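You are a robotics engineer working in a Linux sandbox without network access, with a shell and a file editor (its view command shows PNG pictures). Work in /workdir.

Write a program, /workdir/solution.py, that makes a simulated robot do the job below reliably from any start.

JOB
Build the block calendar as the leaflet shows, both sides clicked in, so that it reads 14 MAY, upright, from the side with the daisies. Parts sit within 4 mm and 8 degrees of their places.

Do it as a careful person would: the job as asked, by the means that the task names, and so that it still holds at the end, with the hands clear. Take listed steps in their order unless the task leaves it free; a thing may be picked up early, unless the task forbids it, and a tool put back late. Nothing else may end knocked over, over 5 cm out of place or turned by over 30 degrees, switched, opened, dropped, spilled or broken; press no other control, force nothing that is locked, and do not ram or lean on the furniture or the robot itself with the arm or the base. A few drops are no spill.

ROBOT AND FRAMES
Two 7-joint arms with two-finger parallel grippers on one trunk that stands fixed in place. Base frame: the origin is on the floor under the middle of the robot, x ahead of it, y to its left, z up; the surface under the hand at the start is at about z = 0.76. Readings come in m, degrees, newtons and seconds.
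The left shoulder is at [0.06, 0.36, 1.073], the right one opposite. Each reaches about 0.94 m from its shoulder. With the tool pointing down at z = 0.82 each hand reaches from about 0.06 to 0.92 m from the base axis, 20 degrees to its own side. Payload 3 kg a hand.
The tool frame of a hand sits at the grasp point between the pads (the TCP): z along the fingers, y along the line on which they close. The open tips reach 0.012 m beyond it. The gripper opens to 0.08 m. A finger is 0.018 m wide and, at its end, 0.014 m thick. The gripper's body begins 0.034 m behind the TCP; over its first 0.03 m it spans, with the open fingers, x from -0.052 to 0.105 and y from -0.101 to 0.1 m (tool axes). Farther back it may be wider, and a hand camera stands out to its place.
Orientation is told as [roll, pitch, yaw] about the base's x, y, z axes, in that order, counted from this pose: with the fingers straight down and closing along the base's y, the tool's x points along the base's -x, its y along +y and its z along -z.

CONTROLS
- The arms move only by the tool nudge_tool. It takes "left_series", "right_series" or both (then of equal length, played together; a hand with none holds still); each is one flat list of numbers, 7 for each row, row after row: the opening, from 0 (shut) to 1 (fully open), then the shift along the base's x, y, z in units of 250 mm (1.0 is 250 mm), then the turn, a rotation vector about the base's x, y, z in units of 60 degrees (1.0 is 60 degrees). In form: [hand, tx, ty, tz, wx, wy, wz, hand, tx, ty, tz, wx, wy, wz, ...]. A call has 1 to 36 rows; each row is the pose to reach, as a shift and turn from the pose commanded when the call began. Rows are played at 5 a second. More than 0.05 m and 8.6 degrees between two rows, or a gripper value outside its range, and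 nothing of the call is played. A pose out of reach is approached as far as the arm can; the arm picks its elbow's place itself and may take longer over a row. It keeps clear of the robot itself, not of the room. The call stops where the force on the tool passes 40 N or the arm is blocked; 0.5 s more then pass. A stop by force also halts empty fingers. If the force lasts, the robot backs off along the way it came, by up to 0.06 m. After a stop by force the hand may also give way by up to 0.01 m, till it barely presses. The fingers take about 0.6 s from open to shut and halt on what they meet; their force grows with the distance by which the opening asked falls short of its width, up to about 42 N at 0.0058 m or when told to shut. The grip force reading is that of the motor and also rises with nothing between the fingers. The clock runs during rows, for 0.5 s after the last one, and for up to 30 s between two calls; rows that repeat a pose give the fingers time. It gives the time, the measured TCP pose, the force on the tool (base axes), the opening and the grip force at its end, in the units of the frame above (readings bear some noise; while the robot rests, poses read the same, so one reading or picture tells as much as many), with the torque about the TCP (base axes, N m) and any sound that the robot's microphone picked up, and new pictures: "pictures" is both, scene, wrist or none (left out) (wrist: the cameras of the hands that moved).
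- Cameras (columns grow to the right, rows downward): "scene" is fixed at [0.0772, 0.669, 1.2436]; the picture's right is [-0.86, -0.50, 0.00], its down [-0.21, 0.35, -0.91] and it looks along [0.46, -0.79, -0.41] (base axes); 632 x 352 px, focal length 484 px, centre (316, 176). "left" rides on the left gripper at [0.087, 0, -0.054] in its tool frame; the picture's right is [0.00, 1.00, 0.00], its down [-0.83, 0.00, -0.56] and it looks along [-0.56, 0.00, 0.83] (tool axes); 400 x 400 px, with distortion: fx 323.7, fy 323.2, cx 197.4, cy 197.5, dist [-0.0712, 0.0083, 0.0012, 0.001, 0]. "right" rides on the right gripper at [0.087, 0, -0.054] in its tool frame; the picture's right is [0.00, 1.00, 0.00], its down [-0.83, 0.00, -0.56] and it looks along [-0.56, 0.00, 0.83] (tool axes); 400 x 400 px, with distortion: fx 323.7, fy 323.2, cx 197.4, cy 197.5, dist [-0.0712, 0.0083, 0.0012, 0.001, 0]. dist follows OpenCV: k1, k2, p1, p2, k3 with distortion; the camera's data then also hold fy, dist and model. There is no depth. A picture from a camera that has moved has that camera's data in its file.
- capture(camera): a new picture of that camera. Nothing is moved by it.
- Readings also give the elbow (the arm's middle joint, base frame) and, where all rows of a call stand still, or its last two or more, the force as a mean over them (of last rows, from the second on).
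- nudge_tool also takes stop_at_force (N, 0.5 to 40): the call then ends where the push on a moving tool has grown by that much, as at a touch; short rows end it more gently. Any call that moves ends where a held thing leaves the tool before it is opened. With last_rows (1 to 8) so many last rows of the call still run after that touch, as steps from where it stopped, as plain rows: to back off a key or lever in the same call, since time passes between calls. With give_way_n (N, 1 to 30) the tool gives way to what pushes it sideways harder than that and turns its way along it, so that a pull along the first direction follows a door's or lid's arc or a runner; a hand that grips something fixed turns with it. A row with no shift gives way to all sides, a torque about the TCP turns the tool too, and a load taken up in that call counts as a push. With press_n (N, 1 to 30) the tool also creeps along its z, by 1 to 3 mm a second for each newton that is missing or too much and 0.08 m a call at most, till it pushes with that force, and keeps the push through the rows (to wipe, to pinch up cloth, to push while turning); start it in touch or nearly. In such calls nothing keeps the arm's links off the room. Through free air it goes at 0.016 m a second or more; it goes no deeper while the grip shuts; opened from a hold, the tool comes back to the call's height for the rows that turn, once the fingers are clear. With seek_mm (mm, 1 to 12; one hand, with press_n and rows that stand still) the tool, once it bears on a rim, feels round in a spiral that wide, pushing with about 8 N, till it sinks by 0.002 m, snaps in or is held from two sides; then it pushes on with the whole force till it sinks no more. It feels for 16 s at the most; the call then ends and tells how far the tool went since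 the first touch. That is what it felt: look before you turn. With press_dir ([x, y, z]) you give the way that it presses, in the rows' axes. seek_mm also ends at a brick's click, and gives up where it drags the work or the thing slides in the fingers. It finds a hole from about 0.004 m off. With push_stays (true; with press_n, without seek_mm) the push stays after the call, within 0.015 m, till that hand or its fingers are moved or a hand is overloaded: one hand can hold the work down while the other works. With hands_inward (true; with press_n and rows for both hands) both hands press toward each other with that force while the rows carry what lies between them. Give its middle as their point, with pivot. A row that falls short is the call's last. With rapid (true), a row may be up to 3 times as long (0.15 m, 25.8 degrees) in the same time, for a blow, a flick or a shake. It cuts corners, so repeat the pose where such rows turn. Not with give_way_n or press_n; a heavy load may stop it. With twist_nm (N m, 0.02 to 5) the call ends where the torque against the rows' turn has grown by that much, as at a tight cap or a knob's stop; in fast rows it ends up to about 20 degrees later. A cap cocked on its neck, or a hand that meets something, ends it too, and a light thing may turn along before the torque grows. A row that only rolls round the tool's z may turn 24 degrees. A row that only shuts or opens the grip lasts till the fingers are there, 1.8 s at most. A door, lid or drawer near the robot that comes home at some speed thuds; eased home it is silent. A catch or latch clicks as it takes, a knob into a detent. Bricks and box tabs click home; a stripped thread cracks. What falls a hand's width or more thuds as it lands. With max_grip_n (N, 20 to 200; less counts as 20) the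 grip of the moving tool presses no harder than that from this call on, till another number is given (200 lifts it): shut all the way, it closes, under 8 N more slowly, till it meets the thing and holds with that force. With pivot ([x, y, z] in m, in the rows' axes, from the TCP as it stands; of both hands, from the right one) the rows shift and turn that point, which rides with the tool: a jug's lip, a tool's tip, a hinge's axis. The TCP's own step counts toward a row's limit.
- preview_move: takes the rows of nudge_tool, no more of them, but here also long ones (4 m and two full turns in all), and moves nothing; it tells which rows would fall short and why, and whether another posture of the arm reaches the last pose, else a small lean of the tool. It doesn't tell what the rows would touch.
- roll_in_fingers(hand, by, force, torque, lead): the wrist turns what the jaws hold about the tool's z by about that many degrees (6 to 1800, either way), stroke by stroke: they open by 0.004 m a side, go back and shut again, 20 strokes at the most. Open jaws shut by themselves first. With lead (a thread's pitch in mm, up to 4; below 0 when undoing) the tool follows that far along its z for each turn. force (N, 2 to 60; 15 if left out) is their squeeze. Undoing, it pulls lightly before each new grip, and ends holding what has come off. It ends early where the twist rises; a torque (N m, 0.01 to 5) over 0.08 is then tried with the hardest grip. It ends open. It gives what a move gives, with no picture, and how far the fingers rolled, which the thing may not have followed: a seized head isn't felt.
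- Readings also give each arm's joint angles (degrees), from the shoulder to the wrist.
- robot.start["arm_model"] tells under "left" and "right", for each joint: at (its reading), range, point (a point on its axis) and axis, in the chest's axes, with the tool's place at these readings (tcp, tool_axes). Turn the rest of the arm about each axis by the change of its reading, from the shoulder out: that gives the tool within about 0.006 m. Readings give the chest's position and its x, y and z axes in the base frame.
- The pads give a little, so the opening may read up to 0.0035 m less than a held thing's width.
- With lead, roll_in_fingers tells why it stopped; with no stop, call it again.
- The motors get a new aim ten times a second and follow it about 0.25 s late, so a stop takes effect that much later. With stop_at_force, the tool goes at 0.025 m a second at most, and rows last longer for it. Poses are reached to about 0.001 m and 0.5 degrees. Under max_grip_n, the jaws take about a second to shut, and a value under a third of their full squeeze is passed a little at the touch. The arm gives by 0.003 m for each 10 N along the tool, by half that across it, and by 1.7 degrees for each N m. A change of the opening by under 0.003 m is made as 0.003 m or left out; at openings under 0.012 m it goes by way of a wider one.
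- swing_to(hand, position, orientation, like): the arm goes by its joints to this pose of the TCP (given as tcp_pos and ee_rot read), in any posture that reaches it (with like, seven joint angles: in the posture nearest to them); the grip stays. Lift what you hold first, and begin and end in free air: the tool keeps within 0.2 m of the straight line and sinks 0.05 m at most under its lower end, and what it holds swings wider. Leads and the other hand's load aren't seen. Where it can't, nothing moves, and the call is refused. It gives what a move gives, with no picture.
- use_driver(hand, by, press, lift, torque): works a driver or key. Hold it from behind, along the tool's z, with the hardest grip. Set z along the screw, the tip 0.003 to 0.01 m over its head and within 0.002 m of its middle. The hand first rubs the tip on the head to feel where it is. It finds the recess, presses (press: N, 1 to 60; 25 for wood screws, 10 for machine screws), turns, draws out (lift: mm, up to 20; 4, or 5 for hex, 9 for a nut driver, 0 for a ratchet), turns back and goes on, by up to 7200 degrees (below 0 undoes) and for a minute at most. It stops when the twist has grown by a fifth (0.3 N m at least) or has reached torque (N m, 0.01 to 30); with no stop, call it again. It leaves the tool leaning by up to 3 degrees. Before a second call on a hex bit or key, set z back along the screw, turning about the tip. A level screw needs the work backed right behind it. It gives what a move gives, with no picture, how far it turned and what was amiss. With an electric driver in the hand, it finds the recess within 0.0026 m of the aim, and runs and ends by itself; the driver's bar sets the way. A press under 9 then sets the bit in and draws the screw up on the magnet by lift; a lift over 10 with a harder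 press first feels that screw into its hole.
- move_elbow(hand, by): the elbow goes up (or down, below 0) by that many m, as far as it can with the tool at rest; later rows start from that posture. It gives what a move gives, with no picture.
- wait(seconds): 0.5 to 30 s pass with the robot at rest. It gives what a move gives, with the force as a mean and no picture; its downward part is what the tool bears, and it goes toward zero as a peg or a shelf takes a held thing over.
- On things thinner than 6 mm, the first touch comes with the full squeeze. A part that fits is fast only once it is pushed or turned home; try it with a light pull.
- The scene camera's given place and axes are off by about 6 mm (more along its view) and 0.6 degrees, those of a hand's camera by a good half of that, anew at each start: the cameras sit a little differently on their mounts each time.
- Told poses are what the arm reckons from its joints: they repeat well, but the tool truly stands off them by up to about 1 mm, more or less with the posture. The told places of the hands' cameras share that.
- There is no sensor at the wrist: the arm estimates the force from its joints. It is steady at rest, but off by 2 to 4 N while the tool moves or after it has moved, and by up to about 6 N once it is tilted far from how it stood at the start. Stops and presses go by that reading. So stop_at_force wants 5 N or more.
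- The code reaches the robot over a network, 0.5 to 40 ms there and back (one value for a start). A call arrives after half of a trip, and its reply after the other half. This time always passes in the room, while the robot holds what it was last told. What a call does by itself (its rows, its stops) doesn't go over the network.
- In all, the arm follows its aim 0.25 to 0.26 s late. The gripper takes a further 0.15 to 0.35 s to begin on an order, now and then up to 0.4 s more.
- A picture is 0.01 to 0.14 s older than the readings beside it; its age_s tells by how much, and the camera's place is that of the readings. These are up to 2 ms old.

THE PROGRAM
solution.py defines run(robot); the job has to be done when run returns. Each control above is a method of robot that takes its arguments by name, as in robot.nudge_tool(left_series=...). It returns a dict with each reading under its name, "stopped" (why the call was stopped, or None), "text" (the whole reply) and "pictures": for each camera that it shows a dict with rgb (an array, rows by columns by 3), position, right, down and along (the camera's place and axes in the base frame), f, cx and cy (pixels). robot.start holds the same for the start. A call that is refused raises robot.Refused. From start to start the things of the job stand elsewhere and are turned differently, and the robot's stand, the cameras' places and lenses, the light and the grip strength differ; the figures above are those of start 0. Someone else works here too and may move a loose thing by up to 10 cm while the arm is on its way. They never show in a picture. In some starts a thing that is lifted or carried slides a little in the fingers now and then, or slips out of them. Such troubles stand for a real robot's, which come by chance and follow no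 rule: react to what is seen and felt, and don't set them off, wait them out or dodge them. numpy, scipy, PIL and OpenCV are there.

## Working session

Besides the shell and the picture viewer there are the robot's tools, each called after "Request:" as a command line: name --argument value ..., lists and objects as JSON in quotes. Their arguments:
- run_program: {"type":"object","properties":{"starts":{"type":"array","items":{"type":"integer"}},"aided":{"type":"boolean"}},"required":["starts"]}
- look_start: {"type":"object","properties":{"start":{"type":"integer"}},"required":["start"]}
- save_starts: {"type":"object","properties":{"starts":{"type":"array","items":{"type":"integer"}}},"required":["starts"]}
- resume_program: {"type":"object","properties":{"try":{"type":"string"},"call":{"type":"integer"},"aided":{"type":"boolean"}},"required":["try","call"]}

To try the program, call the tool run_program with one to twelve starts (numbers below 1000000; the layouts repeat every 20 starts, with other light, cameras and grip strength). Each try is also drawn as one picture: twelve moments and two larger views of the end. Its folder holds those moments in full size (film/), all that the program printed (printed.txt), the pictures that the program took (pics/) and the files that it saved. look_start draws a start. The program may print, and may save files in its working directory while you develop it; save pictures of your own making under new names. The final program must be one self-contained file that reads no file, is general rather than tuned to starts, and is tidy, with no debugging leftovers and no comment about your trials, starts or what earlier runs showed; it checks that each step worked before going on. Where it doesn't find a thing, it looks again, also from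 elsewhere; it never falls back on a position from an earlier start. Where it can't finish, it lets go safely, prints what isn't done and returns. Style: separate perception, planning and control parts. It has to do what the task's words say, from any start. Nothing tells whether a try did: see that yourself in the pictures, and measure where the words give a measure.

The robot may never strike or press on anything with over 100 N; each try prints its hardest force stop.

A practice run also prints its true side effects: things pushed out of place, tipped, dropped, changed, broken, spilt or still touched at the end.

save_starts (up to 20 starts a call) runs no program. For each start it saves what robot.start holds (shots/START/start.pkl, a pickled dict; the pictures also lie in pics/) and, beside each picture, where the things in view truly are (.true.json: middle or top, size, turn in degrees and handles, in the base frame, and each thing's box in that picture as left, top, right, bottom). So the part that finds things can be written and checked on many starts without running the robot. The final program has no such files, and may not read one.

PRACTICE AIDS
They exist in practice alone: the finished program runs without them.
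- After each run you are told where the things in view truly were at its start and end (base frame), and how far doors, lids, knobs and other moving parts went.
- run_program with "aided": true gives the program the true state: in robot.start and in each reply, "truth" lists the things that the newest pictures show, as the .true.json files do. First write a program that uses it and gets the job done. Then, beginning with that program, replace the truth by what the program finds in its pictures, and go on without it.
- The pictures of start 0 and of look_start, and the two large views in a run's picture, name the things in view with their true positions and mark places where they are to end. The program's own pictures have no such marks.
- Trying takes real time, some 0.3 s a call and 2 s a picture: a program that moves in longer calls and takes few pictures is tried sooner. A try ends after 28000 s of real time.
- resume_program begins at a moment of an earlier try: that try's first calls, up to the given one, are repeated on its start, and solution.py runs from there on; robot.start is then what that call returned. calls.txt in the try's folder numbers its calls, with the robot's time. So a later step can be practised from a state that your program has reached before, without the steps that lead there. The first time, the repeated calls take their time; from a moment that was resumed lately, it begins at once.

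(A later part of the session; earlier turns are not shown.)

Request:
run_program --starts '[240,241,242,243,244,245,246,247,248,249,250,251]' --aided false

```text
start 240: the program ran to its end; ended at 672 s after 322 calls; force stops 0; side effects: none; picture: runs/056_start240/film.png
truly, at the start (base frame, m): green month bar middle [0.471, -0.348, 0.772], turned -19.0 degrees; orange month bar middle [0.647, -0.184, 0.772], turned -85.0 degrees; yellow month bar middle [0.639, 0.007, 0.772], turned -84.0 degrees; pink date cube middle [0.485, 0.022, 0.785], turned 163.0 degrees; blue date cube middle [0.589, 0.283, 0.783], turned 50.0 degrees; calendar roof middle [0.462, -0.202, 0.771], turned 108.0 degrees; calendar side middle [0.615, 0.183, 0.809], turned -90.0 degrees; calendar side middle [0.615, 0.137, 0.809], turned -90.0 degrees; long marker cap middle [0.771, 0.282, 0.775], turned 83.0 degrees; calendar plinth middle [0.577, -0.04, 0.78], turned -90.0 degrees; teal work board middle [0.545, -0.04, 0.77], turned -90.0 degrees; lilac crystal pen middle [0.805, 0.298, 0.774], turned 85.0 degrees; white pencil middle [0.825, 0.287, 0.774], turned 83.0 degrees; calendar leaflet middle [0.776, -0.041, 0.893], turned -90.0 degrees; lemon print bag clip lever middle [0.778, 0.382, 0.781], turned to -0.0 degrees (shut 0.0, open 20.0); lemon print bag clip middle [0.78, 0.383, 0.775], turned -69.0 degrees
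truly, at the end (base frame, m): orange month bar middle [0.59, -0.043, 0.788], turned -89.0 degrees; yellow month bar middle [0.578, -0.041, 0.788], turned -89.0 degrees; pink date cube middle [0.59, -0.022, 0.813], turned -89.0 degrees; blue date cube middle [0.591, -0.062, 0.813], turned -89.0 degrees; calendar roof middle [0.59, -0.042, 0.842], turned 91.0 degrees; calendar side middle [0.589, 0.001, 0.811], turned -89.0 degrees; calendar side middle [0.59, -0.085, 0.811], turned -89.0 degrees; box lid middle [0.77, -0.41, 0.857], turned -90.0 degrees; floral pocket mirror middle [0.741, 0.505, 0.765], turned -130.0 degrees; gift box middle [0.77, -0.41, 0.808], turned -90.0 degrees
truly, parts that move: lemon print bag clip lever turns from 0 (shut) to 20 (open) degrees: -0 at the start, -0 to -0 on the way, -0 at the end; top right drawer cabinet drawer slides from 0 (shut) to 315 (open) mm: 0 at the start, 0 to 0 on the way, 0 at the end; embosser lever turns from -22 (shut) to 2 (open) degrees: -22 at the start, -22 to -22 on the way, -22 at the end; grey floral bag clip lever turns from 0 (shut) to 20 (open) degrees: -0 at the start, -0 to -0 on the way, -0 at the end; second right drawer cabinet drawer slides from 0 (shut) to 315 (open) mm: 0 at the start, 0 to 0 on the way, 0 at the end
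The right side is in its place.
The left side is in its place.
Trying again: the green bar slipped out of the fingers.
The green bar is in its place.
The orange bar is in its place.
The yellow bar is in its place.
The pink cube is in its place.
The blue cube is in its place.
The roof is in its place.
The calendar is built and reads 14 MAY.

start 241: the program ran to its end; ended at 560 s after 275 calls; force stops 0; side effects: none; picture: runs/056_start241/film.png
truly, at the start (base frame, m): green month bar middle [0.644, -0.269, 0.772], turned 106.0 degrees; orange month bar middle [0.774, -0.223, 0.772], turned 69.0 degrees; yellow month bar middle [0.721, -0.116, 0.772], turned -140.0 degrees; pink date cube middle [0.7, 0.287, 0.785], turned -34.0 degrees; blue date cube middle [0.728, 0.118, 0.785], turned 49.0 degrees; calendar roof middle [0.625, 0.014, 0.771], turned -75.0 degrees; calendar side middle [0.765, 0.233, 0.809], turned -90.0 degrees; calendar side middle [0.765, 0.187, 0.809], turned -90.0 degrees; teal work board middle [0.695, 0.01, 0.77], turned -90.0 degrees; calendar plinth middle [0.727, 0.01, 0.78], turned -90.0 degrees
truly, at the end (base frame, m): yellow month bar middle [0.726, 0.008, 0.788], turned -88.0 degrees; pink date cube middle [0.739, 0.028, 0.813], turned -89.0 degrees; blue date cube middle [0.739, -0.011, 0.813], turned -88.0 degrees; calendar roof middle [0.739, 0.008, 0.842], turned -89.0 degrees; calendar side middle [0.737, 0.051, 0.811], turned -89.0 degrees; calendar side middle [0.74, -0.034, 0.811], turned -88.0 degrees
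truly, parts that move: lemon print bag clip lever turns from 0 (shut) to 20 (open) degrees: -0 at the start, -0 to -0 on the way, -0 at the end; top right drawer cabinet drawer slides from 0 (shut) to 315 (open) mm: 0 at the start, 0 to 0 on the way, 0 at the end; biscuit clip lever turns from 0 (shut) to 16 (open) degrees: -0 at the start, -0 to -0 on the way, -0 at the end; second right drawer cabinet drawer slides from 0 (shut) to 315 (open) mm: 0 at the start, 0 to 0 on the way, 0 at the end; label maker print key slides from 0 (shut) to 2 (open) mm: -0 at the start, -0 to -0 on the way, -0 at the end; third right drawer cabinet drawer slides from 0 (shut) to 315 (open) mm: 0 at the start, 0 to 0 on the way, 0 at the end
The right side is in its place.
The left side is in its place.
The green bar is in its place.
The orange bar is in its place.
The yellow bar is in its place.
The pink cube is in its place.
The blue cube is in its place.
The roof is in its place.
The calendar is built and reads 14 MAY.

start 242: the program ran to its end; ended at 588 s after 284 calls; force stops 0; side effects: none; picture: runs/056_start242/film.png
truly, at the start (base frame, m): green month bar middle [0.749, -0.284, 0.772], turned 83.0 degrees; orange month bar middle [0.573, -0.041, 0.772], turned -29.0 degrees; yellow month bar middle [0.572, -0.196, 0.772], turned 115.0 degrees; pink date cube middle [0.632, -0.149, 0.785], turned 95.0 degrees; blue date cube middle [0.596, 0.227, 0.785], turned -105.0 degrees; calendar roof middle [0.581, -0.336, 0.771], turned -2.0 degrees; calendar side middle [0.715, 0.183, 0.809], turned -90.0 degrees; calendar side middle [0.715, 0.137, 0.809], turned -90.0 degrees; teal work board middle [0.645, -0.04, 0.77], turned -90.0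 degrees; calendar plinth middle [0.677, -0.04, 0.78], turned -90.0 degrees; long marker cap middle [0.871, 0.282, 0.775], turned 83.0 degrees; lemon print bag clip lever middle [0.878, 0.382, 0.781], turned to -0.0 degrees (shut 0.0, open 20.0); lilac crystal pen middle [0.905, 0.298, 0.774], turned 85.0 degrees; lemon print bag clip middle [0.88, 0.383, 0.775], turned -69.0 degrees; grey floral bag clip lever middle [0.87, 0.418, 0.781], turned to -0.0 degrees (shut 0.0, open 20.0); white pencil middle [0.925, 0.287, 0.774], turned 83.0 degrees
truly, at the end (base frame, m): yellow month bar middle [0.677, -0.041, 0.788], turned -89.0 degrees; pink date cube middle [0.689, -0.021, 0.813], turned -89.0 degrees; blue date cube middle [0.69, -0.06, 0.813], turned -89.0 degrees; calendar roof middle [0.689, -0.041, 0.842], turned -89.0 degrees; calendar side middle [0.688, 0.002, 0.811], turned -89.0 degrees; calendar side middle [0.69, -0.083, 0.811], turned -89.0 degrees
truly, parts that move: lemon print bag clip lever turns from 0 (shut) to 20 (open) degrees: -0 at the start, -0 to -0 on the way, -0 at the end; grey floral bag clip lever turns from 0 (shut) to 20 (open) degrees: -0 at the start, -0 to -0 on the way, -0 at the end; top right drawer cabinet drawer slides from 0 (shut) to 315 (open) mm: 0 at the start, 0 to 0 on the way, 0 at the end; embosser lever turns from -22 (shut) to 2 (open) degrees: -22 at the start, -22 to -22 on the way, -22 at the end; second right drawer cabinet drawer slides from 0 (shut) to 315 (open) mm: 0 at the start, 0 to 0 on the way, 0 at the end; biscuit clip lever turns from 0 (shut) to 16 (open) degrees: -0 at the start, -0 to -0 on the way, -0 at the end
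The right side is in its place.
The left side is in its place.
The green bar is in its place.
The orange bar is in its place.
The yellow bar is in its place.
The pink cube is in its place.
The blue cube is in its place.
Trying again: the hand touched something above the roof.
The roof is in its place.
The calendar is built and reads 14 MAY.

start 243: the program ran to its end; ended at 584 s after 295 calls; force stops 0; side effects: none; picture: runs/056_start243/film.png
truly, at the start (base frame, m): green month bar middle [0.73, -0.102, 0.772], turned 60.0 degrees; orange month bar middle [0.69, -0.005, 0.772], turned -53.0 degrees; yellow month bar middle [0.545, -0.083, 0.772], turned -56.0 degrees; pink date cube middle [0.657, 0.208, 0.785], turned 41.0 degrees; blue date cube middle [0.655, 0.392, 0.785], turned 167.0 degrees; calendar roof middle [0.57, 0.06, 0.771], turned -90.0 degrees; calendar side middle [0.715, 0.333, 0.809], turned -90.0 degrees; calendar side middle [0.715, 0.287, 0.809], turned -90.0 degrees; box lid middle [0.87, -0.26, 0.857], turned -90.0 degrees; gift box middle [0.87, -0.26, 0.808], turned -90.0 degrees; blue card offcut middle [0.91, -0.121, 0.76], turned -28.0 degrees; calendar plinth middle [0.677, 0.11, 0.78], turned -90.0 degrees; calendar leaflet middle [0.876, 0.109, 0.893], turned -90.0 degrees; teal work board middle [0.645, 0.11, 0.77], turned -90.0 degrees; embosser lever middle [1.04, -0.16, 0.822], turned to -22.0 degrees (shut -22.0, open 2.0)
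truly, at the end (base frame, m): yellow month bar middle [0.676, 0.107, 0.788], turned -89.0 degrees; pink date cube middle [0.688, 0.127, 0.813], turned -89.0 degrees; blue date cube middle [0.689, 0.088, 0.813], turned -89.0 degrees; calendar roof middle [0.689, 0.108, 0.842], turned -89.0 degrees; calendar side middle [0.687, 0.151, 0.811], turned -89.0 degrees; calendar side middle [0.69, 0.065, 0.811], turned -89.0 degrees
truly, parts that move: embosser lever turns from -22 (shut) to 2 (open) degrees: -22 at the start, -22 to -22 on the way, -22 at the end; lemon print bag clip lever turns from 0 (shut) to 20 (open) degrees: -0 at the start, -0 to -0 on the way, -0 at the end; top right drawer cabinet drawer slides from 0 (shut) to 315 (open) mm: 0 at the start, 0 to 0 on the way, 0 at the end; biscuit clip lever turns from 0 (shut) to 16 (open) degrees: -0 at the start, -0 to -0 on the way, -0 at the end; second right drawer cabinet drawer slides from 0 (shut) to 315 (open) mm: 0 at the start, 0 to 0 on the way, 0 at the end
The right side is in its place.
The left side is in its place.
The green bar is in its place.
The orange bar is in its place.
The yellow bar is in its place.
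Trying again: the pink cube isn't where it was.
Trying again: the pink cube slipped out of the fingers.
The pink cube is in its place.
The blue cube is in its place.
The roof is in its place.
The calendar is built and reads 14 MAY.

start 244: the program ran to its end; ended at 1804 s after 881 calls; force stops 0; side effects: none; picture: runs/056_start244/film.png
truly, at the start (base frame, m): green month bar middle [0.584, -0.325, 0.772], turned -84.0 degrees; orange month bar middle [0.587, -0.207, 0.772], turned -85.0 degrees; yellow month bar middle [0.728, -0.276, 0.772], turned 50.0 degrees; pink date cube middle [0.697, 0.14, 0.785], turned 149.0 degrees; blue date cube middle [0.604, 0.252, 0.785], turned -42.0 degrees; calendar roof middle [0.62, -0.09, 0.771], turned -90.0 degrees; calendar side middle [0.765, 0.183, 0.809], turned -90.0 degrees; calendar side middle [0.765, 0.137, 0.809], turned -90.0 degrees; teal work board middle [0.695, -0.04, 0.77], turned -90.0 degrees; box lid middle [0.92, -0.41, 0.857], turned -90.0 degrees; calendar plinth middle [0.727, -0.04, 0.78], turned -90.0 degrees; gift box middle [0.92, -0.41, 0.808], turned -90.0 degrees; blue card offcut middle [0.96, -0.271, 0.76], turned -28.0 degrees
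truly, at the end (base frame, m): yellow month bar middle [0.729, -0.046, 0.788], turned -88.0 degrees; pink date cube middle [0.741, -0.025, 0.813], turned -87.0 degrees; blue date cube middle [0.742, -0.064, 0.813], turned -88.0 degrees; calendar roof middle [0.741, -0.045, 0.842], turned -88.0 degrees; calendar side middle [0.739, -0.002, 0.811], turned 92.0 degrees; calendar side middle [0.743, -0.088, 0.811], turned -88.0 degrees
truly, parts that move: lemon print bag clip lever turns from 0 (shut) to 20 (open) degrees: -0 at the start, -0 to -0 on the way, -0 at the end; top right drawer cabinet drawer slides from 0 (shut) to 315 (open) mm: 0 at the start, 0 to 0 on the way, 0 at the end; biscuit clip lever turns from 0 (shut) to 16 (open) degrees: -0 at the start, -0 to -0 on the way, -0 at the end; grey floral bag clip lever turns from 0 (shut) to 20 (open) degrees: -0 at the start, -0 to -0 on the way, -0 at the end; second right drawer cabinet drawer slides from 0 (shut) to 315 (open) mm: 0 at the start, 0 to 0 on the way, 0 at the end; third right drawer cabinet drawer slides from 0 (shut) to 315 (open) mm: 0 at the start, 0 to 0 on the way, 0 at the end; embosser lever turns from -22 (shut) to 2 (open) degrees: -22 at the start, -22 to -22 on the way, -22 at the end
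Trying again: the right side doesn't click in.
Trying again: the right side isn't seen well enough.
Trying again: the right side isn't seen well enough.
Trying again: the right side doesn't click in.
The right side is in its place.
Trying again: the left side doesn't click in.
Trying again: there is no room for the fingers at the left side.
Trying again: the left side isn't where it was.
Trying again: there is no room for the fingers at the left side.
Trying again: the left side isn't where it was.
Trying again: there is no room for the fingers at the left side.
The left side is in its place.
Trying again: the green bar isn't where it was.
The green bar is in its place.
Trying again: the calendar isn't seen well enough.
Trying again: the calendar isn't seen well enough.
The orange bar is in its place.
Trying again: the calendar isn't seen well enough.
Trying again: the calendar isn't seen well enough.
Trying again: the calendar isn't seen well enough.
The yellow bar is in its place.
The pink cube is in its place.
Trying again: the blue cube doesn't go down into its place.
Trying again: the blue cube doesn't go down into its place.
Trying again: the blue cube isn't seen well enough.
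The blue cube is in its place.
The roof is in its place.
The calendar is built and reads 14 MAY.

start 245: the program ran to its end; ended at 545 s after 271 calls; force stops 0; side effects: none; picture: runs/056_start245/film.png
truly, at the start (base frame, m): green month bar middle [0.683, -0.141, 0.772], turned 38.0 degrees; orange month bar middle [0.615, -0.052, 0.772], turned -32.0 degrees; yellow month bar middle [0.695, -0.055, 0.772], turned 60.0 degrees; pink date cube middle [0.647, 0.417, 0.785], turned -12.0 degrees; blue date cube middle [0.659, 0.284, 0.785], turned -15.0 degrees; calendar roof middle [0.59, 0.075, 0.771], turned -88.0 degrees; calendar side middle [0.765, 0.333, 0.809], turned -90.0 degrees; calendar side middle [0.765, 0.287, 0.809], turned -90.0 degrees; teal work board middle [0.695, 0.11, 0.77], turned -90.0 degrees; calendar plinth middle [0.727, 0.11, 0.78], turned -90.0 degrees; box lid middle [0.92, -0.26, 0.857], turned -90.0 degrees
truly, at the end (base frame, m): yellow month bar middle [0.725, 0.111, 0.788], turned -90.0 degrees; pink date cube middle [0.736, 0.13, 0.813], turned -90.0 degrees; blue date cube middle [0.738, 0.091, 0.813], turned -90.0 degrees; calendar roof middle [0.737, 0.111, 0.842], turned -90.0 degrees; calendar side middle [0.737, 0.153, 0.811], turned -90.0 degrees; calendar side middle [0.737, 0.068, 0.811], turned -90.0 degrees
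truly, parts that move: top right drawer cabinet drawer slides from 0 (shut) to 315 (open) mm: 0 at the start, 0 to 0 on the way, 0 at the end; embosser lever turns from -22 (shut) to 2 (open) degrees: -22 at the start, -22 to -22 on the way, -22 at the end; biscuit clip lever turns from 0 (shut) to 16 (open) degrees: -0 at the start, -0 to -0 on the way, -0 at the end; crystal pen top turns from 0 (shut) to 180 (open) degrees: -0 at the start, -0 to -0 on the way, -0 at the end; second right drawer cabinet drawer slides from 0 (shut) to 315 (open) mm: 0 at the start, 0 to 0 on the way, 0 at the end
The right side is in its place.
The left side is in its place.
The green bar is in its place.
Trying again: the fingers didn't close on the orange bar.
The orange bar is in its place.
The yellow bar is in its place.
The pink cube is in its place.
The blue cube is in its place.
The roof is in its place.
The calendar is built and reads 14 MAY.

start 246: the program ran to its end; ended at 1213 s after 718 calls; force stops 0; side effects: cal pink on the floor; picture: runs/056_start246/film.png
truly, at the start (base frame, m): green month bar middle [0.546, -0.272, 0.772], turned 71.0 degrees; orange month bar middle [0.616, -0.282, 0.772], turned -40.0 degrees; yellow month bar middle [0.62, -0.18, 0.772], turned -40.0 degrees; pink date cube middle [0.48, -0.217, 0.785], turned 91.0 degrees; blue date cube middle [0.481, 0.231, 0.785], turned 0.0 degrees; calendar roof middle [0.519, -0.006, 0.771], turned -114.0 degrees; calendar side middle [0.665, 0.183, 0.809], turned -90.0 degrees; calendar side middle [0.665, 0.137, 0.809], turned -90.0 degrees; calendar plinth middle [0.627, -0.04, 0.78], turned -90.0 degrees; teal work board middle [0.595, -0.04, 0.77], turned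 -90.0 degrees; box lid middle [0.82, -0.41, 0.857], turned -90.0 degrees; calendar leaflet middle [0.826, -0.041, 0.893], turned -90.0 degrees
truly, at the end (base frame, m): green month bar middle [0.651, -0.045, 0.788], turned 91.0 degrees; orange month bar middle [0.639, -0.044, 0.788], turned -89.0 degrees; yellow month bar middle [0.626, -0.045, 0.788], turned -89.0 degrees; blue date cube middle [0.481, 0.231, 0.785], turned 0.0 degrees; calendar roof middle [0.519, -0.006, 0.771], turned -114.0 degrees; calendar side middle [0.637, -0.002, 0.811], turned -89.0 degrees; calendar side middle [0.639, -0.087, 0.811], turned -89.0 degrees
truly, parts that move: lemon print bag clip lever turns from 0 (shut) to 20 (open) degrees: -0 at the start, -0 to -0 on the way, -0 at the end; top right drawer cabinet drawer slides from 0 (shut) to 315 (open) mm: 0 at the start, 0 to 0 on the way, 0 at the end; crystal pen top turns from 0 (shut) to 180 (open) degrees: -0 at the start, -0 to -0 on the way, -0 at the end; biscuit clip lever turns from 0 (shut) to 16 (open) degrees: -0 at the start, -0 to -0 on the way, -0 at the end; second right drawer cabinet drawer slides from 0 (shut) to 315 (open) mm: 0 at the start, 0 to 0 on the way, 0 at the end; correction tape supply reel turns from 0 (shut) to 360 (open) degrees: -0 at the start, -0 to -0 on the way, -0 at the end; grey floral bag clip lever turns from 0 (shut) to 20 (open) degrees: -0 at the start, -0 to -0 on the way, -0 at the end
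The right side is in its place.
The left side is in its place.
The green bar is in its place.
The orange bar is in its place.
The yellow bar is in its place.
Trying again: the pink cube slipped out of the fingers.
Trying again: the pink cube slipped out of the fingers.
Trying again: the pink cube isn't in sight.
Trying again: the pink cube isn't in sight.
Trying again: the pink cube isn't in sight.
Trying again: the pink cube isn't in sight.
Trying again: the pink cube isn't in sight.
Trying again: the pink cube isn't in sight.
Trying again: the pink cube isn't in sight.
Trying again: the pink cube isn't in sight.
Trying again: the pink cube isn't in sight.
Trying again: the pink cube isn't in sight.
Trying again: the pink cube isn't in sight.
Not finished, as the pink cube isn't in sight. Not in place: pink cube, blue cube, roof.

start 247: the program ran to its end; ended at 665 s after 308 calls; force stops 0; side effects: none; picture: runs/056_start247/film.png
truly, at the start (base frame, m): green month bar middle [0.634, 0.042, 0.772], turned -47.0 degrees; orange month bar middle [0.766, -0.2, 0.772], turned -177.0 degrees; yellow month bar middle [0.661, -0.303, 0.772], turned 75.0 degrees; pink date cube middle [0.637, 0.12, 0.785], turned 136.0 degrees; blue date cube middle [0.681, 0.243, 0.785], turned -177.0 degrees; calendar roof middle [0.641, -0.18, 0.771], turned 59.0 degrees; calendar side middle [0.765, 0.183, 0.809], turned -90.0 degrees; calendar side middle [0.765, 0.137, 0.809], turned -90.0 degrees; teal work board middle [0.695, -0.04, 0.77], turned -90.0 degrees; calendar plinth middle [0.727, -0.04, 0.78], turned -90.0 degrees
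truly, at the end (base frame, m): yellow month bar middle [0.726, -0.042, 0.788], turned -89.0 degrees; pink date cube middle [0.738, -0.021, 0.813], turned -89.0 degrees; blue date cube middle [0.738, -0.061, 0.813], turned -89.0 degrees; calendar roof middle [0.738, -0.041, 0.842], turned 91.0 degrees; calendar side middle [0.738, 0.002, 0.811], turned -89.0 degrees; calendar side middle [0.738, -0.084, 0.811], turned -89.0 degrees
truly, parts that move: lemon print bag clip lever turns from 0 (shut) to 20 (open) degrees: -0 at the start, -0 to -0 on the way, -0 at the end; top right drawer cabinet drawer slides from 0 (shut) to 315 (open) mm: 0 at the start, 0 to 0 on the way, 0 at the end; embosser lever turns from -22 (shut) to 2 (open) degrees: -22 at the start, -22 to -22 on the way, -22 at the end; second right drawer cabinet drawer slides from 0 (shut) to 315 (open) mm: 0 at the start, 0 to 0 on the way, 0 at the end; grey floral bag clip lever turns from 0 (shut) to 20 (open) degrees: -0 at the start, -0 to -0 on the way, -0 at the end
The right side is in its place.
The left side is in its place.
Trying again: the green bar isn't where it was.
The green bar is in its place.
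The orange bar is in its place.
Trying again: the yellow bar slipped out of the fingers.
Trying again: the yellow bar slipped out of the fingers.
The yellow bar is in its place.
The pink cube is in its place.
The blue cube is in its place.
The roof is in its place.
The calendar is built and reads 14 MAY.

start 248: the program ran to its end; ended at 646 s after 310 calls; force stops 0; side effects: none; picture: runs/056_start248/film.png
truly, at the start (base frame, m): green month bar middle [0.652, -0.359, 0.772], turned 111.0 degrees; orange month bar middle [0.788, -0.332, 0.772], turned 110.0 degrees; yellow month bar middle [0.724, -0.333, 0.772], turned -56.0 degrees; pink date cube middle [0.801, -0.221, 0.785], turned 139.0 degrees; blue date cube middle [0.742, 0.212, 0.785], turned 90.0 degrees; calendar roof middle [0.672, -0.105, 0.771], turned 97.0 degrees; calendar side middle [0.815, 0.133, 0.809], turned -90.0 degrees; calendar side middle [0.815, 0.087, 0.809], turned -90.0 degrees
truly, at the end (base frame, m): yellow month bar middle [0.774, -0.093, 0.788], turned -90.0 degrees; pink date cube middle [0.787, -0.074, 0.813], turned -90.0 degrees; blue date cube middle [0.787, -0.113, 0.813], turned -91.0 degrees; calendar roof middle [0.787, -0.094, 0.842], turned 90.0 degrees; calendar side middle [0.787, -0.051, 0.811], turned -90.0 degrees; calendar side middle [0.786, -0.136, 0.811], turned -91.0 degrees
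truly, parts that move: lemon print bag clip lever turns from 0 (shut) to 20 (open) degrees: -0 at the start, -0 to -0 on the way, -0 at the end; top right drawer cabinet drawer slides from 0 (shut) to 315 (open) mm: 0 at the start, 0 to 0 on the way, 0 at the end; embosser lever turns from -22 (shut) to 2 (open) degrees: -22 at the start, -22 to -22 on the way, -22 at the end; second right drawer cabinet drawer slides from 0 (shut) to 315 (open) mm: 0 at the start, 0 to 0 on the way, 0 at the end; grey floral bag clip lever turns from 0 (shut) to 20 (open) degrees: -0 at the start, -0 to -0 on the way, -0 at the end; biscuit clip lever turns from 0 (shut) to 16 (open) degrees: -0 at the start, -0 to -0 on the way, -0 at the end
The right side is in its place.
The left side is in its place.
The green bar is in its place.
The orange bar is in its place.
The yellow bar is in its place.
The pink cube is in its place.
The blue cube is in its place.
The roof is in its place.
The calendar is built and reads 14 MAY.

start 249: the program ran to its end; ended at 601 s after 291 calls; force stops 0; side effects: none; picture: runs/056_start249/film.png
truly, at the start (base frame, m): green month bar middle [0.702, -0.273, 0.772], turned -150.0 degrees; orange month bar middle [0.744, -0.129, 0.772], turned 80.0 degrees; yellow month bar middle [0.613, -0.211, 0.772], turned -72.0 degrees; pink date cube middle [0.589, -0.098, 0.785], turned -3.0 degrees; blue date cube middle [0.7, 0.259, 0.785], turned 96.0 degrees; calendar roof middle [0.674, -0.174, 0.771], turned 89.0 degrees; calendar side middle [0.715, 0.183, 0.809], turned -90.0 degrees; calendar side middle [0.715, 0.137, 0.809], turned -90.0 degrees; calendar plinth middle [0.677, -0.04, 0.78], turned -90.0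 degrees; box lid middle [0.87, -0.41, 0.857], turned -90.0 degrees; teal work board middle [0.645, -0.04, 0.77], turned -90.0 degrees; gift box middle [0.87, -0.41, 0.808], turned -90.0 degrees; calendar leaflet middle [0.876, -0.041, 0.893], turned -90.0 degrees; blue card offcut middle [0.91, -0.271, 0.76], turned -28.0 degrees
truly, at the end (base frame, m): green month bar middle [0.702, -0.043, 0.788], turned -88.0 degrees; orange month bar middle [0.689, -0.044, 0.788], turned 92.0 degrees; yellow month bar middle [0.677, -0.044, 0.788], turned -88.0 degrees; pink date cube middle [0.688, -0.023, 0.813], turned -88.0 degrees; blue date cube middle [0.69, -0.063, 0.813], turned -88.0 degrees; calendar roof middle [0.689, -0.044, 0.842], turned 92.0 degrees; calendar side middle [0.687, 0.0, 0.811], turned -88.0 degrees; calendar side middle [0.691, -0.086, 0.811], turned -88.0 degrees
truly, parts that move: lemon print bag clip lever turns from 0 (shut) to 20 (open) degrees: -0 at the start, -0 to -0 on the way, -0 at the end; top right drawer cabinet drawer slides from 0 (shut) to 315 (open) mm: 0 at the start, 0 to 0 on the way, 0 at the end; grey floral bag clip lever turns from 0 (shut) to 20 (open) degrees: -0 at the start, -0 to -0 on the way, -0 at the end; second right drawer cabinet drawer slides from 0 (shut) to 315 (open) mm: 0 at the start, 0 to 0 on the way, 0 at the end; embosser lever turns from -22 (shut) to 2 (open) degrees: -22 at the start, -22 to -22 on the way, -22 at the end; biscuit clip lever turns from 0 (shut) to 16 (open) degrees: -0 at the start, -0 to -0 on the way, -0 at the end
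The right side is in its place.
The left side is in its place.
The green bar is in its place.
The orange bar is in its place.
The yellow bar is in its place.
The pink cube is in its place.
The blue cube is in its place.
The roof is in its place.
The calendar is built and reads 14 MAY.

start 250: the program ran to its end; ended at 540 s after 269 calls; force stops 0; side effects: none; picture: runs/056_start250/film.png
truly, at the start (base frame, m): green month bar middle [0.695, -0.359, 0.772], turned -56.0 degrees; orange month bar middle [0.59, -0.115, 0.772], turned -93.0 degrees; yellow month bar middle [0.717, -0.249, 0.772], turned -153.0 degrees; pink date cube middle [0.59, 0.049, 0.785], turned -73.0 degrees; blue date cube middle [0.646, -0.069, 0.785], turned 151.0 degrees; calendar roof middle [0.609, -0.277, 0.771], turned 105.0 degrees; calendar side middle [0.765, 0.133, 0.809], turned -90.0 degrees; calendar side middle [0.765, 0.087, 0.809], turned -90.0 degrees; teal work board middle [0.695, -0.09, 0.77], turned -90.0 degrees; calendar plinth middle [0.727, -0.09, 0.78], turned -90.0 degrees; long marker cap middle [0.921, 0.232, 0.775], turned 83.0 degrees; calendar leaflet middle [0.926, -0.091, 0.893], turned -90.0 degrees; lilac crystal pen middle [0.955, 0.248, 0.774], turned 85.0 degrees; white pencil middle [0.975, 0.236, 0.774], turned 83.0 degrees; lemon print bag clip lever middle [0.928, 0.332, 0.781], turned to -0.0 degrees (shut 0.0, open 20.0); lemon print bag clip middle [0.93, 0.333, 0.775], turned -69.0 degrees
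truly, at the end (base frame, m): orange month bar middle [0.739, -0.094, 0.788], turned -89.0 degrees; yellow month bar middle [0.726, -0.095, 0.788], turned -89.0 degrees; pink date cube middle [0.738, -0.075, 0.813], turned -89.0 degrees; blue date cube middle [0.738, -0.113, 0.813], turned -89.0 degrees; calendar roof middle [0.738, -0.094, 0.842], turned 91.0 degrees; calendar side middle [0.738, -0.051, 0.811], turned -89.0 degrees; calendar side middle [0.739, -0.137, 0.811], turned -89.0 degrees
truly, parts that move: lemon print bag clip lever turns from 0 (shut) to 20 (open) degrees: -0 at the start, -0 to -0 on the way, -0 at the end; top right drawer cabinet drawer slides from 0 (shut) to 315 (open) mm: 0 at the start, 0 to 0 on the way, 0 at the end; embosser lever turns from -22 (shut) to 2 (open) degrees: -22 at the start, -22 to -22 on the way, -22 at the end; second right drawer cabinet drawer slides from 0 (shut) to 315 (open) mm: 0 at the start, 0 to 0 on the way, 0 at the end
The right side is in its place.
The left side is in its place.
The green bar is in its place.
The orange bar is in its place.
The yellow bar is in its place.
The pink cube is in its place.
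The blue cube is in its place.
The roof is in its place.
The calendar is built and reads 14 MAY.

start 251: the program ran to its end; ended at 597 s after 282 calls; force stops 0; side effects: none; picture: runs/056_start251/film.png
truly, at the start (base frame, m): green month bar middle [0.489, -0.289, 0.772], turned 38.0 degrees; orange month bar middle [0.595, -0.246, 0.772], turned -105.0 degrees; yellow month bar middle [0.555, -0.178, 0.772], turned -168.0 degrees; pink date cube middle [0.544, 0.237, 0.785], turned 60.0 degrees; blue date cube middle [0.466, 0.07, 0.785], turned 126.0 degrees; calendar roof middle [0.47, -0.09, 0.771], turned -90.0 degrees; calendar side middle [0.615, 0.183, 0.809], turned -90.0 degrees; calendar side middle [0.615, 0.137, 0.809], turned -90.0 degrees; calendar leaflet middle [0.776, -0.041, 0.893], turned -90.0 degrees; box lid middle [0.77, -0.41, 0.857], turned -90.0 degrees; long marker cap middle [0.771, 0.282, 0.775], turned 83.0 degrees; white pencil middle [0.825, 0.287, 0.774], turned 83.0 degrees; lilac crystal pen middle [0.805, 0.298, 0.774], turned 85.0 degrees; black twin marker middle [0.836, 0.274, 0.775], turned 83.0 degrees; calendar plinth middle [0.577, -0.04, 0.78], turned -90.0 degrees; beaded pen middle [0.855, 0.258, 0.775], turned 85.0 degrees
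truly, at the end (base frame, m): yellow month bar middle [0.575, -0.04, 0.788], turned -91.0 degrees; pink date cube middle [0.588, -0.02, 0.813], turned -91.0 degrees; blue date cube middle [0.586, -0.058, 0.813], turned -91.0 degrees; calendar roof middle [0.587, -0.04, 0.842], turned -91.0 degrees; calendar side middle [0.588, 0.004, 0.811], turned -91.0 degrees; calendar side middle [0.586, -0.082, 0.811], turned -91.0 degrees; box lid middle [0.77, -0.41, 0.857], turned -90.0 degrees; floral pocket mirror middle [0.741, 0.505, 0.765], turned -130.0 degrees; gift box middle [0.77, -0.41, 0.808], turned -90.0 degrees
truly, parts that move: embosser lever turns from -22 (shut) to 2 (open) degrees: -22 at the start, -22 to -22 on the way, -22 at the end; lemon print bag clip lever turns from 0 (shut) to 20 (open) degrees: -0 at the start, -0 to -0 on the way, -0 at the end; top right drawer cabinet drawer slides from 0 (shut) to 315 (open) mm: 0 at the start, 0 to 0 on the way, 0 at the end; second right drawer cabinet drawer slides from 0 (shut) to 315 (open) mm: 0 at the start, 0 to 0 on the way, 0 at the end; grey floral bag clip lever turns from 0 (shut) to 20 (open) degrees: -0 at the start, -0 to -0 on the way, -0 at the end; correction tape supply reel turns from 0 (shut) to 360 (open) degrees: -0 at the start, -0 to -0 on the way, -0 at the end
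The right side is in its place.
The left side is in its place.
The green bar is in its place.
Trying again: there is no room for the fingers at the orange bar.
Trying again: the orange bar isn't where it was.
The orange bar is in its place.
The yellow bar is in its place.
The pink cube is in its place.
The blue cube is in its place.
The roof is in its place.
The calendar is built and reads 14 MAY.
```

View /workdir/runs/056_start246/film.png

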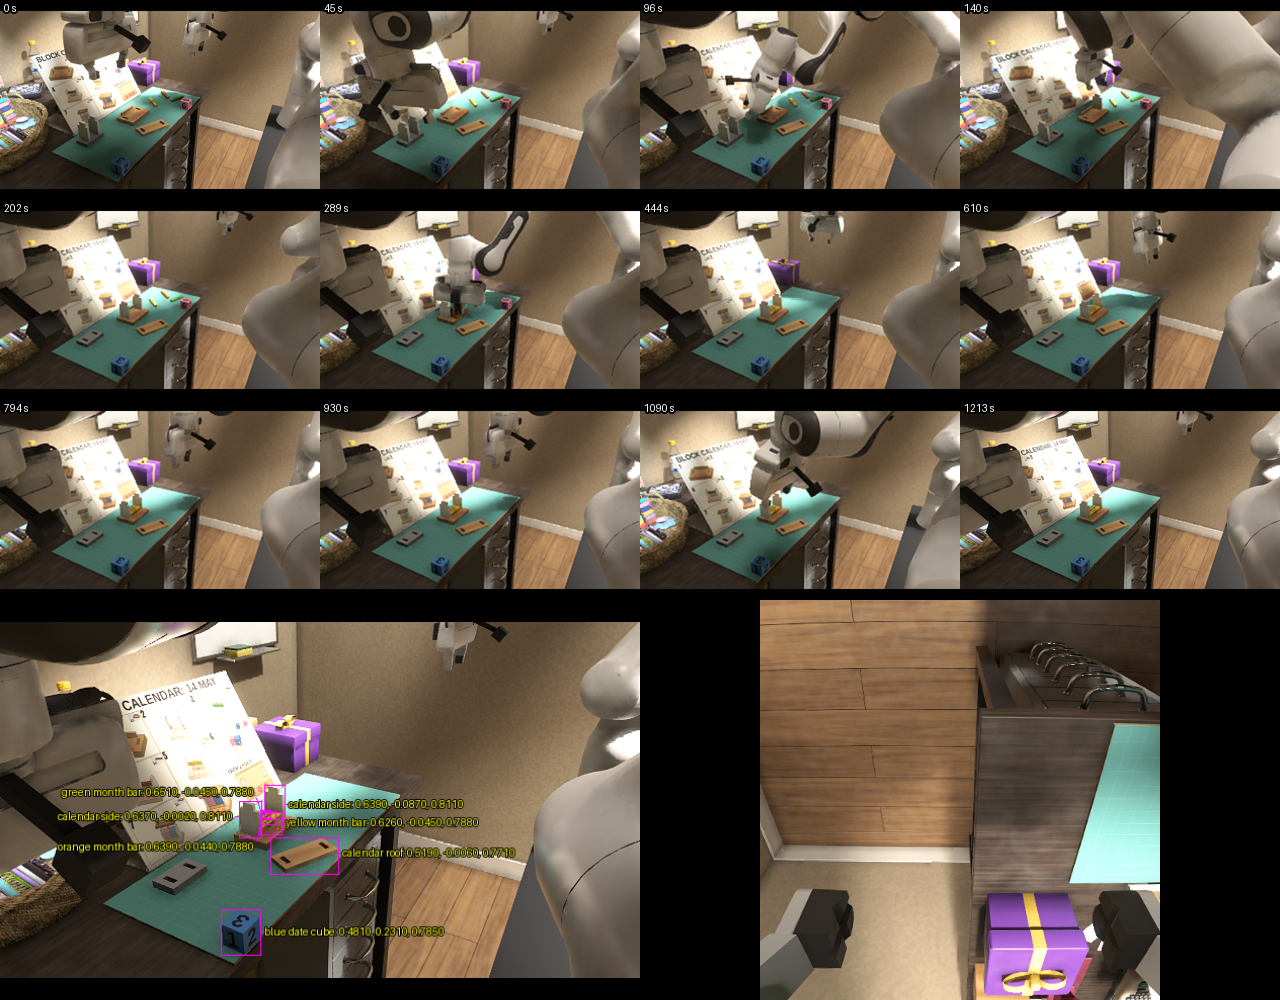

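```bash
cd /workdir && cp solution.py /tmp/solution_056.py && ls runs/056_start246 && wc -l runs/056_start246/calls.txt && sed -n 1,3p runs/056_start246/calls.txt | cut -c1-300 && cat dev/pp.py && cat dev/off.py && ls runs/056_start246/pics | head -100 | tr '\n' ' '
```

```text
calls.txt
film
film.png
pics
printed.txt
solution.py
718 runs/056_start246/calls.txt
1 1.8 s nudge_tool
2 1.8 s capture
3 3.9 s nudge_tool
import sys,glob,cv2,numpy as np
run=glob.glob('/workdir/runs/'+sys.argv[1])[0]; ims=[]
for a in sys.argv[2:]:
    f=glob.glob('%s/pics/%03d_*.png'%(run,int(a)))[0]; im=cv2.imread(f)
    im=np.uint8(255*(im/255.)**.7); cv2.putText(im,a,(5,20),0,.7,(255,255,255),2); ims.append(im)
while len(ims)%3 and len(ims)>3: ims.append(ims[0]*0)
cv2.imwrite('/workdir/dev/m.png',np.vstack([np.hstack(ims[i:i+3]) for i in range(0,len(ims),3)]))
exec(open('/workdir/dev/lib.py').read())
COT=pose((.087,0,-.054),Rotation.from_matrix(np.column_stack([[0,1,0],[-.83,0,-.56],[-.56,0,.83]])).as_matrix())
MOUNTS={'left':Mount(),'right':Mount()}
def pic(n):
    f=glob.glob('%s/pics/%03d_*.png'%(RUN,n))[0]; s=json.load(open(f[:-3]+'json')); s['rgb']=cv2.imread(f)[:,:,::-1].copy()
    return Picture(s,MOUNTS[f.split('_')[-1][:-4]],camera_pose(s)@inverse(COT),.08)
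def numbers(hand): return sorted(int(os.path.basename(f).split('_')[0]) for f in glob.glob(RUN+'/pics/*_%s.png'%hand))
def setup(run,bx,by):
    global RUN; RUN=glob.glob('/workdir/runs/'+run)[0]
    for m in MOUNTS.values(): m.__init__()
    sc=Scene(pose((bx,by,.766),turn(EZ,-90))); sc.poses[PLINTH]=pose((bx+.032,by,.782),turn(EZ,-90))
    for side,seat in zip((RIGHT_SIDE,LEFT_SIDE),RACK_SEATS): sc.poses[side]=sc.rack@seat; sc.read.add(side)
    for h,d in(('left',1),('right',.2)):
        p=MOUNTS[h].calibrate([pic(n) for n in numbers(h)[4:11]],sc,d*MM); sc.poses[PLINTH]=p
        sc.move_board(shifted(sc.board,(p[2,3]-BASE.depth(np.eye(3))-sc.floor)*EZ))
    ps=[pic(n) for h in MOUNTS for n in numbers(h)[2:4]]
    b=fit_edges(BOARD,sc.board,ps,spread((4,4,.1),(.01,.01,.5)),view_blockers(sc,[]))
    sc.move_board(pose((*b.pose[:2,3],sc.floor),levelled(b.pose[:3,:3])))
    cell=Cell.__new__(Cell); cell.scene=sc; cell.hands=[]; cell.calendar_strayed=False; cell.observe(ps)
    return sc,cell
def show(s): return 'none' if s.pose is None else 'sup %.2f col %.2f view %.2f doubt %.2f merit %.2f len %.0f'%(s.support,s.colour,s.in_view,s.doubt,s.merit,s.length)+' at '+str(s.pose[:3,3])+' tilt %.0f'%tilt(s.pose)
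000_left.json 000_left.png 000_right.json 000_right.png 000_scene.json 000_scene.png 002_left.json 002_left.png 004_right.json 004_right.png 008_left.json 008_left.png 010_left.json 010_left.png 013_left.json 013_left.png 015_left.json 015_left.png 018_left.json 018_left.png 020_left.json 020_left.png 023_left.json 023_left.png 025_left.json 025_left.png 028_left.json 028_left.png 034_right.json 034_right.png 036_right.json 036_right.png 039_right.json 039_right.png 041_right.json 041_right.png 044_right.json 044_right.png 046_right.json 046_right.png 049_right.json 049_right.png 051_right.json 051_right.png 054_right.json 054_right.png 057_right.json 057_right.png 063_left.json 063_left.png 073_left.json 073_left.png 084_left.json 084_left.png 086_left.json 086_left.png 089_left.json 089_left.png 098_left.json 098_left.png 109_left.json 109_left.png 111_left.json 111_left.png 114_left.json 114_left.png 118_right.json 118_right.png 127_right.json 127_right.png 135_right.json 135_right.png 137_right.json 137_right.png 148_right.json 148_right.png 151_right.json 151_right.png 153_right.json 153_right.png 162_right.json 162_right.png 171_right.json 171_right.png 173_right.json 173_right.png 185_right.json 185_right.png 187_right.json 187_right.png 189_right.json 189_right.png 198_right.json 198_right.png 207_right.json 207_right.png 209_right.json 209_right.png 220_right.json 220_right.png 
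```

```bash
cd /workdir && sed -n 222,275p runs/056_start246/calls.txt | tr '\n' ';'; ls runs/056_start246/pics | grep png | awk -F_ '$1>220 && $1<280' | tr '\n' ' '; cat src/40_control.py
```

```text
222 434.6 s capture;223 437.4 s nudge_tool;224 437.4 s capture;225 439.8 s nudge_tool;226 439.9 s capture;227 441.6 s nudge_tool;228 441.7 s capture;229 443.6 s nudge_tool;230 443.7 s capture;231 448.9 s nudge_tool;232 448.9 s capture;233 451.4 s nudge_tool;234 451.4 s capture;235 453.9 s nudge_tool;236 453.9 s capture;237 455.6 s nudge_tool;238 455.6 s capture;239 457.6 s nudge_tool;240 457.6 s capture;241 462.8 s nudge_tool;242 462.8 s capture;243 465.5 s nudge_tool;244 465.6 s capture;245 468.1 s nudge_tool;246 468.1 s capture;247 469.9 s nudge_tool;248 469.9 s capture;249 471.9 s nudge_tool;250 471.9 s capture;251 477.6 s nudge_tool;252 481.5 s nudge_tool;253 481.5 s capture;254 485.5 s nudge_tool;255 486.8 s swing_to;256 489.7 s nudge_tool;257 489.8 s capture;258 492.1 s nudge_tool;259 492.1 s capture;260 495.1 s nudge_tool;261 498.6 s nudge_tool;262 498.6 s capture;263 500.8 s nudge_tool;264 500.8 s capture;265 503.2 s nudge_tool;266 503.2 s capture;267 506.2 s nudge_tool;268 510.2 s nudge_tool;269 510.2 s capture;270 512.4 s nudge_tool;271 512.4 s capture;272 514.8 s nudge_tool;273 514.8 s capture;274 517.9 s nudge_tool;275 521.5 s nudge_tool;222_right.png 224_right.png 227_right.png 237_right.png 239_right.png 248_right.png 251_right.png 253_right.png 255_right.png 257_right.png 259_right.png 261_right.png 263_right.png 265_right.png 268_right.png 270_right.png 272_right.png 274_right.png 276_right.png 278_right.png 

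# ======================================================================================
# Control
# ======================================================================================

class Setback(Exception):
    """A step didn't go as planned; looking and planning again may help."""


Load = collections.namedtuple("Load", "part pose width")


class Hand:
    """One arm with its gripper and its camera."""

    ROW_SHIFT, ROW_TURN, ROWS, CALL_TURN = 0.25, 60.0, 36, 150.0

    def __init__(self, robot, name):
        start = robot.start
        self.robot, self.name = robot, name
        chest = pose(start["chest position"], np.array(start["chest axes"]).T)
        self.kinematics = Kinematics(start["arm_model"][name], chest)
        self.mount = Mount()
        self.load = None
        self.clicked = False
        self.side = np.sign(self.kinematics.shoulder[1])
        self._bias, self._information = np.zeros(3), np.diag([0.002] * 3 + [0.04] * 3)
        self._note(start)
        self.opening = min(self.gap, WIDEST_GAP)
        self.aim, self._readings = self.tool, 1
        self.camera_on_tool = inverse(self.tool) @ camera_pose(start["pictures"][name])
        self._align(start["pictures"][name])

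    def _note(self, reply):
        angles = Rotation.from_euler("xyz", reply[self.name + "_ee_rot"], degrees=True)
        self.tool = pose(reply[self.name + "_tcp_pos"] + self._bias, angles.as_matrix() @ TOOL_DOWN)
        self.gap = reply[self.name + "_finger_gap"]
        self.reply = reply
        self.clicked |= any(sound in str(reply.get("heard")) for sound in ("snap", "click"))

    def _align(self, shot):
        """Makes the tool's readings agree with the camera's told place, by least squares.

        A misfit that turns with the wrist is the camera's place on the tool; the rest is a bias.
        """
        slopes = np.hstack([self.tool[:3, :3], np.eye(3)])
        misfit = (camera_pose(shot) - self.tool @ self.camera_on_tool)[:3, 3]
        self._information += slopes.T @ slopes
        on_tool, bias = np.linalg.solve(self._information, slopes.T @ misfit).reshape(2, 3)
        self.camera_on_tool, self._bias = shifted(self.camera_on_tool, on_tool), self._bias + bias
        self.tool, self.aim = shifted(self.tool, bias), shifted(self.aim, bias)

    def body(self):
        """The hand and what it carries, with room for that to sag, in the tool's frame."""
        down = -self.aim[2, :3]
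        carried = [self.load.part.shape.blocks.moved(shifted(self.load.pose, sag * down))
                   for sag in (0, SAG)] if self.load else []
        return Boxes.union([hand_boxes(self.gap)] + carried)

    @property
    def lost_load(self):
        return self.load is not None and self.gap < self.load.width - 4 * MM

    def check_hold(self):
        if self.lost_load:
            raise Setback(f"the {self.load.part.name} slipped out of the fingers")

    def height_over(self, tool):
        return self.tool[2, 3] - tool[2, 3]

    def picture(self, shot):
        tool = camera_pose(shot) @ inverse(self.camera_on_tool)
        return Picture(shot, self.mount, tool, self.gap)

    def look(self):
        shot = self.robot.capture(camera=self.name)["pictures"][self.name]
        self._align(shot)
        return self.picture(shot)

    def _call(self, frames, **options):
        """One call of rows. Rows count from the pose last asked for, so that is kept as aim."""
        rows = []
        for frame in frames:
            twist = twist_between(self.aim, frame)
            rows += [self.opening / WIDEST_GAP, *twist[:3] / self.ROW_SHIFT,
                     *np.degrees(twist[3:]) / self.ROW_TURN]
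        options[self.name + "_series"] = [round(float(value), 6) for value in rows]
        try:
            self._note(self.robot.nudge_tool(**options))
        except self.robot.Refused as refusal:
            raise Setback(f"the {self.name} hand refused a move ({refusal})") from refusal
        distance, angle = distance_and_angle(frames[-1], self.tool)
        if self.reply["stopped"] or "press_n" in options or distance > 4 * MM or angle > 3:
            self.aim, self._readings = self.tool, 1
            return False
        self._readings += 1
        share = max(1 / self._readings, 0.08)
        self.aim = twisted(frames[-1], share * twist_between(frames[-1], self.tool))
        return True

    def _play(self, frames, **options):
        """Runs the tool through the poses. Tells whether it got to the last one."""
        frames = list(frames)
        while frames:
            count = 1
            while (count < min(len(frames), self.ROWS)
                   and distance_and_angle(self.aim, frames[count])[1] < self.CALL_TURN):
                count += 1
            if not self._call(frames[:count], **options):
                return False
            frames = frames[count:]
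        return True

    def _eased(self, start, end, stride, angle):
        """The rows of one leg, short ones at its two ends."""
        count = self.kinematics.steps(start, end, stride, angle)
        lengths = np.concatenate([[0.35], np.ones(count - 1), [0.5, 0.15]])
        return list(self.kinematics.between(start, end, np.cumsum(lengths) / lengths.sum()))

    def travel(self, waypoints):
        """Goes along waypoints in free air, more gently with a load."""
        stride, angle = (0.022, 6.5) if self.load else (0.04, 8.0)
        frames = []
        for start, end in zip([self.aim] + waypoints[1:], waypoints[1:]):
            frames += self._eased(start, end, stride, angle)
        if not self._play(frames + frames[-1:]):
            if self.reply["stopped"]:
                self.rise(HOVER)
            self.check_hold()
            raise Setback(f"the {self.name} hand didn't get where it was going")

    @property
    def wound_up(self):
        """Tells whether the upper arm's joints have gone round to near their stops."""
        return abs(self.reply[self.name + "_joint angles"][2]) > 85

    def unwind(self):
        """Swings the arm into its usual posture; the tool ends where it is."""
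        angles = Rotation.from_matrix(self.aim[:3, :3] @ TOOL_DOWN).as_euler("xyz", degrees=True)
        usual = np.degrees(self.kinematics.solve(self.aim[None])[0][0])
        with contextlib.suppress(self.robot.Refused):
            self._note(self.robot.swing_to(hand=self.name, position=self.aim[:3, 3].tolist(),
                                           orientation=angles.tolist(), like=usual.tolist()))
            self.aim, self._readings = self.tool, 1

    def glide(self, *goals):
        """Goes straight from pose to pose nearby."""
        self._play(frame for start, end in zip([self.aim, *goals], goals)
                   for frame in self._eased(start, end, 0.008, 3.0))

    def rise(self, height):
        self.glide(shifted(self.aim, height * EZ))

    def back_off(self):
        """Leaves the way it came in."""
        self.glide(*way_in(self.aim)[1::-1])

    def feel(self, *goals, force=7.0, stride=5 * MM):
        """Goes slowly through the poses, until it touches something. Tells whether it did."""
        frames = self.kinematics.along([self.aim, *goals], stride, 1.5)
        return not self._play([*frames, frames[-1]], stop_at_force=force)

    def set_gap(self, gap):
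        self.opening = float(np.clip(gap, 0, WIDEST_GAP))
        self._call([self.aim])
        self._call([self.aim] * 2)

    def press(self, force):
        """Pushes down until that force is met, and eases off again."""
        self.feel(shifted(self.aim, -0.035 * EZ), force=force, stride=1.3 * MM)

    def seek(self):
        """Bears lightly on a rim and feels round for the hole. Eases off at the end."""
        self._call([self.aim] * 3, press_n=10, press_dir=[0, 0, -1], seek_mm=3)
        if not self.reply["stopped"]:
            self.press(5)
```

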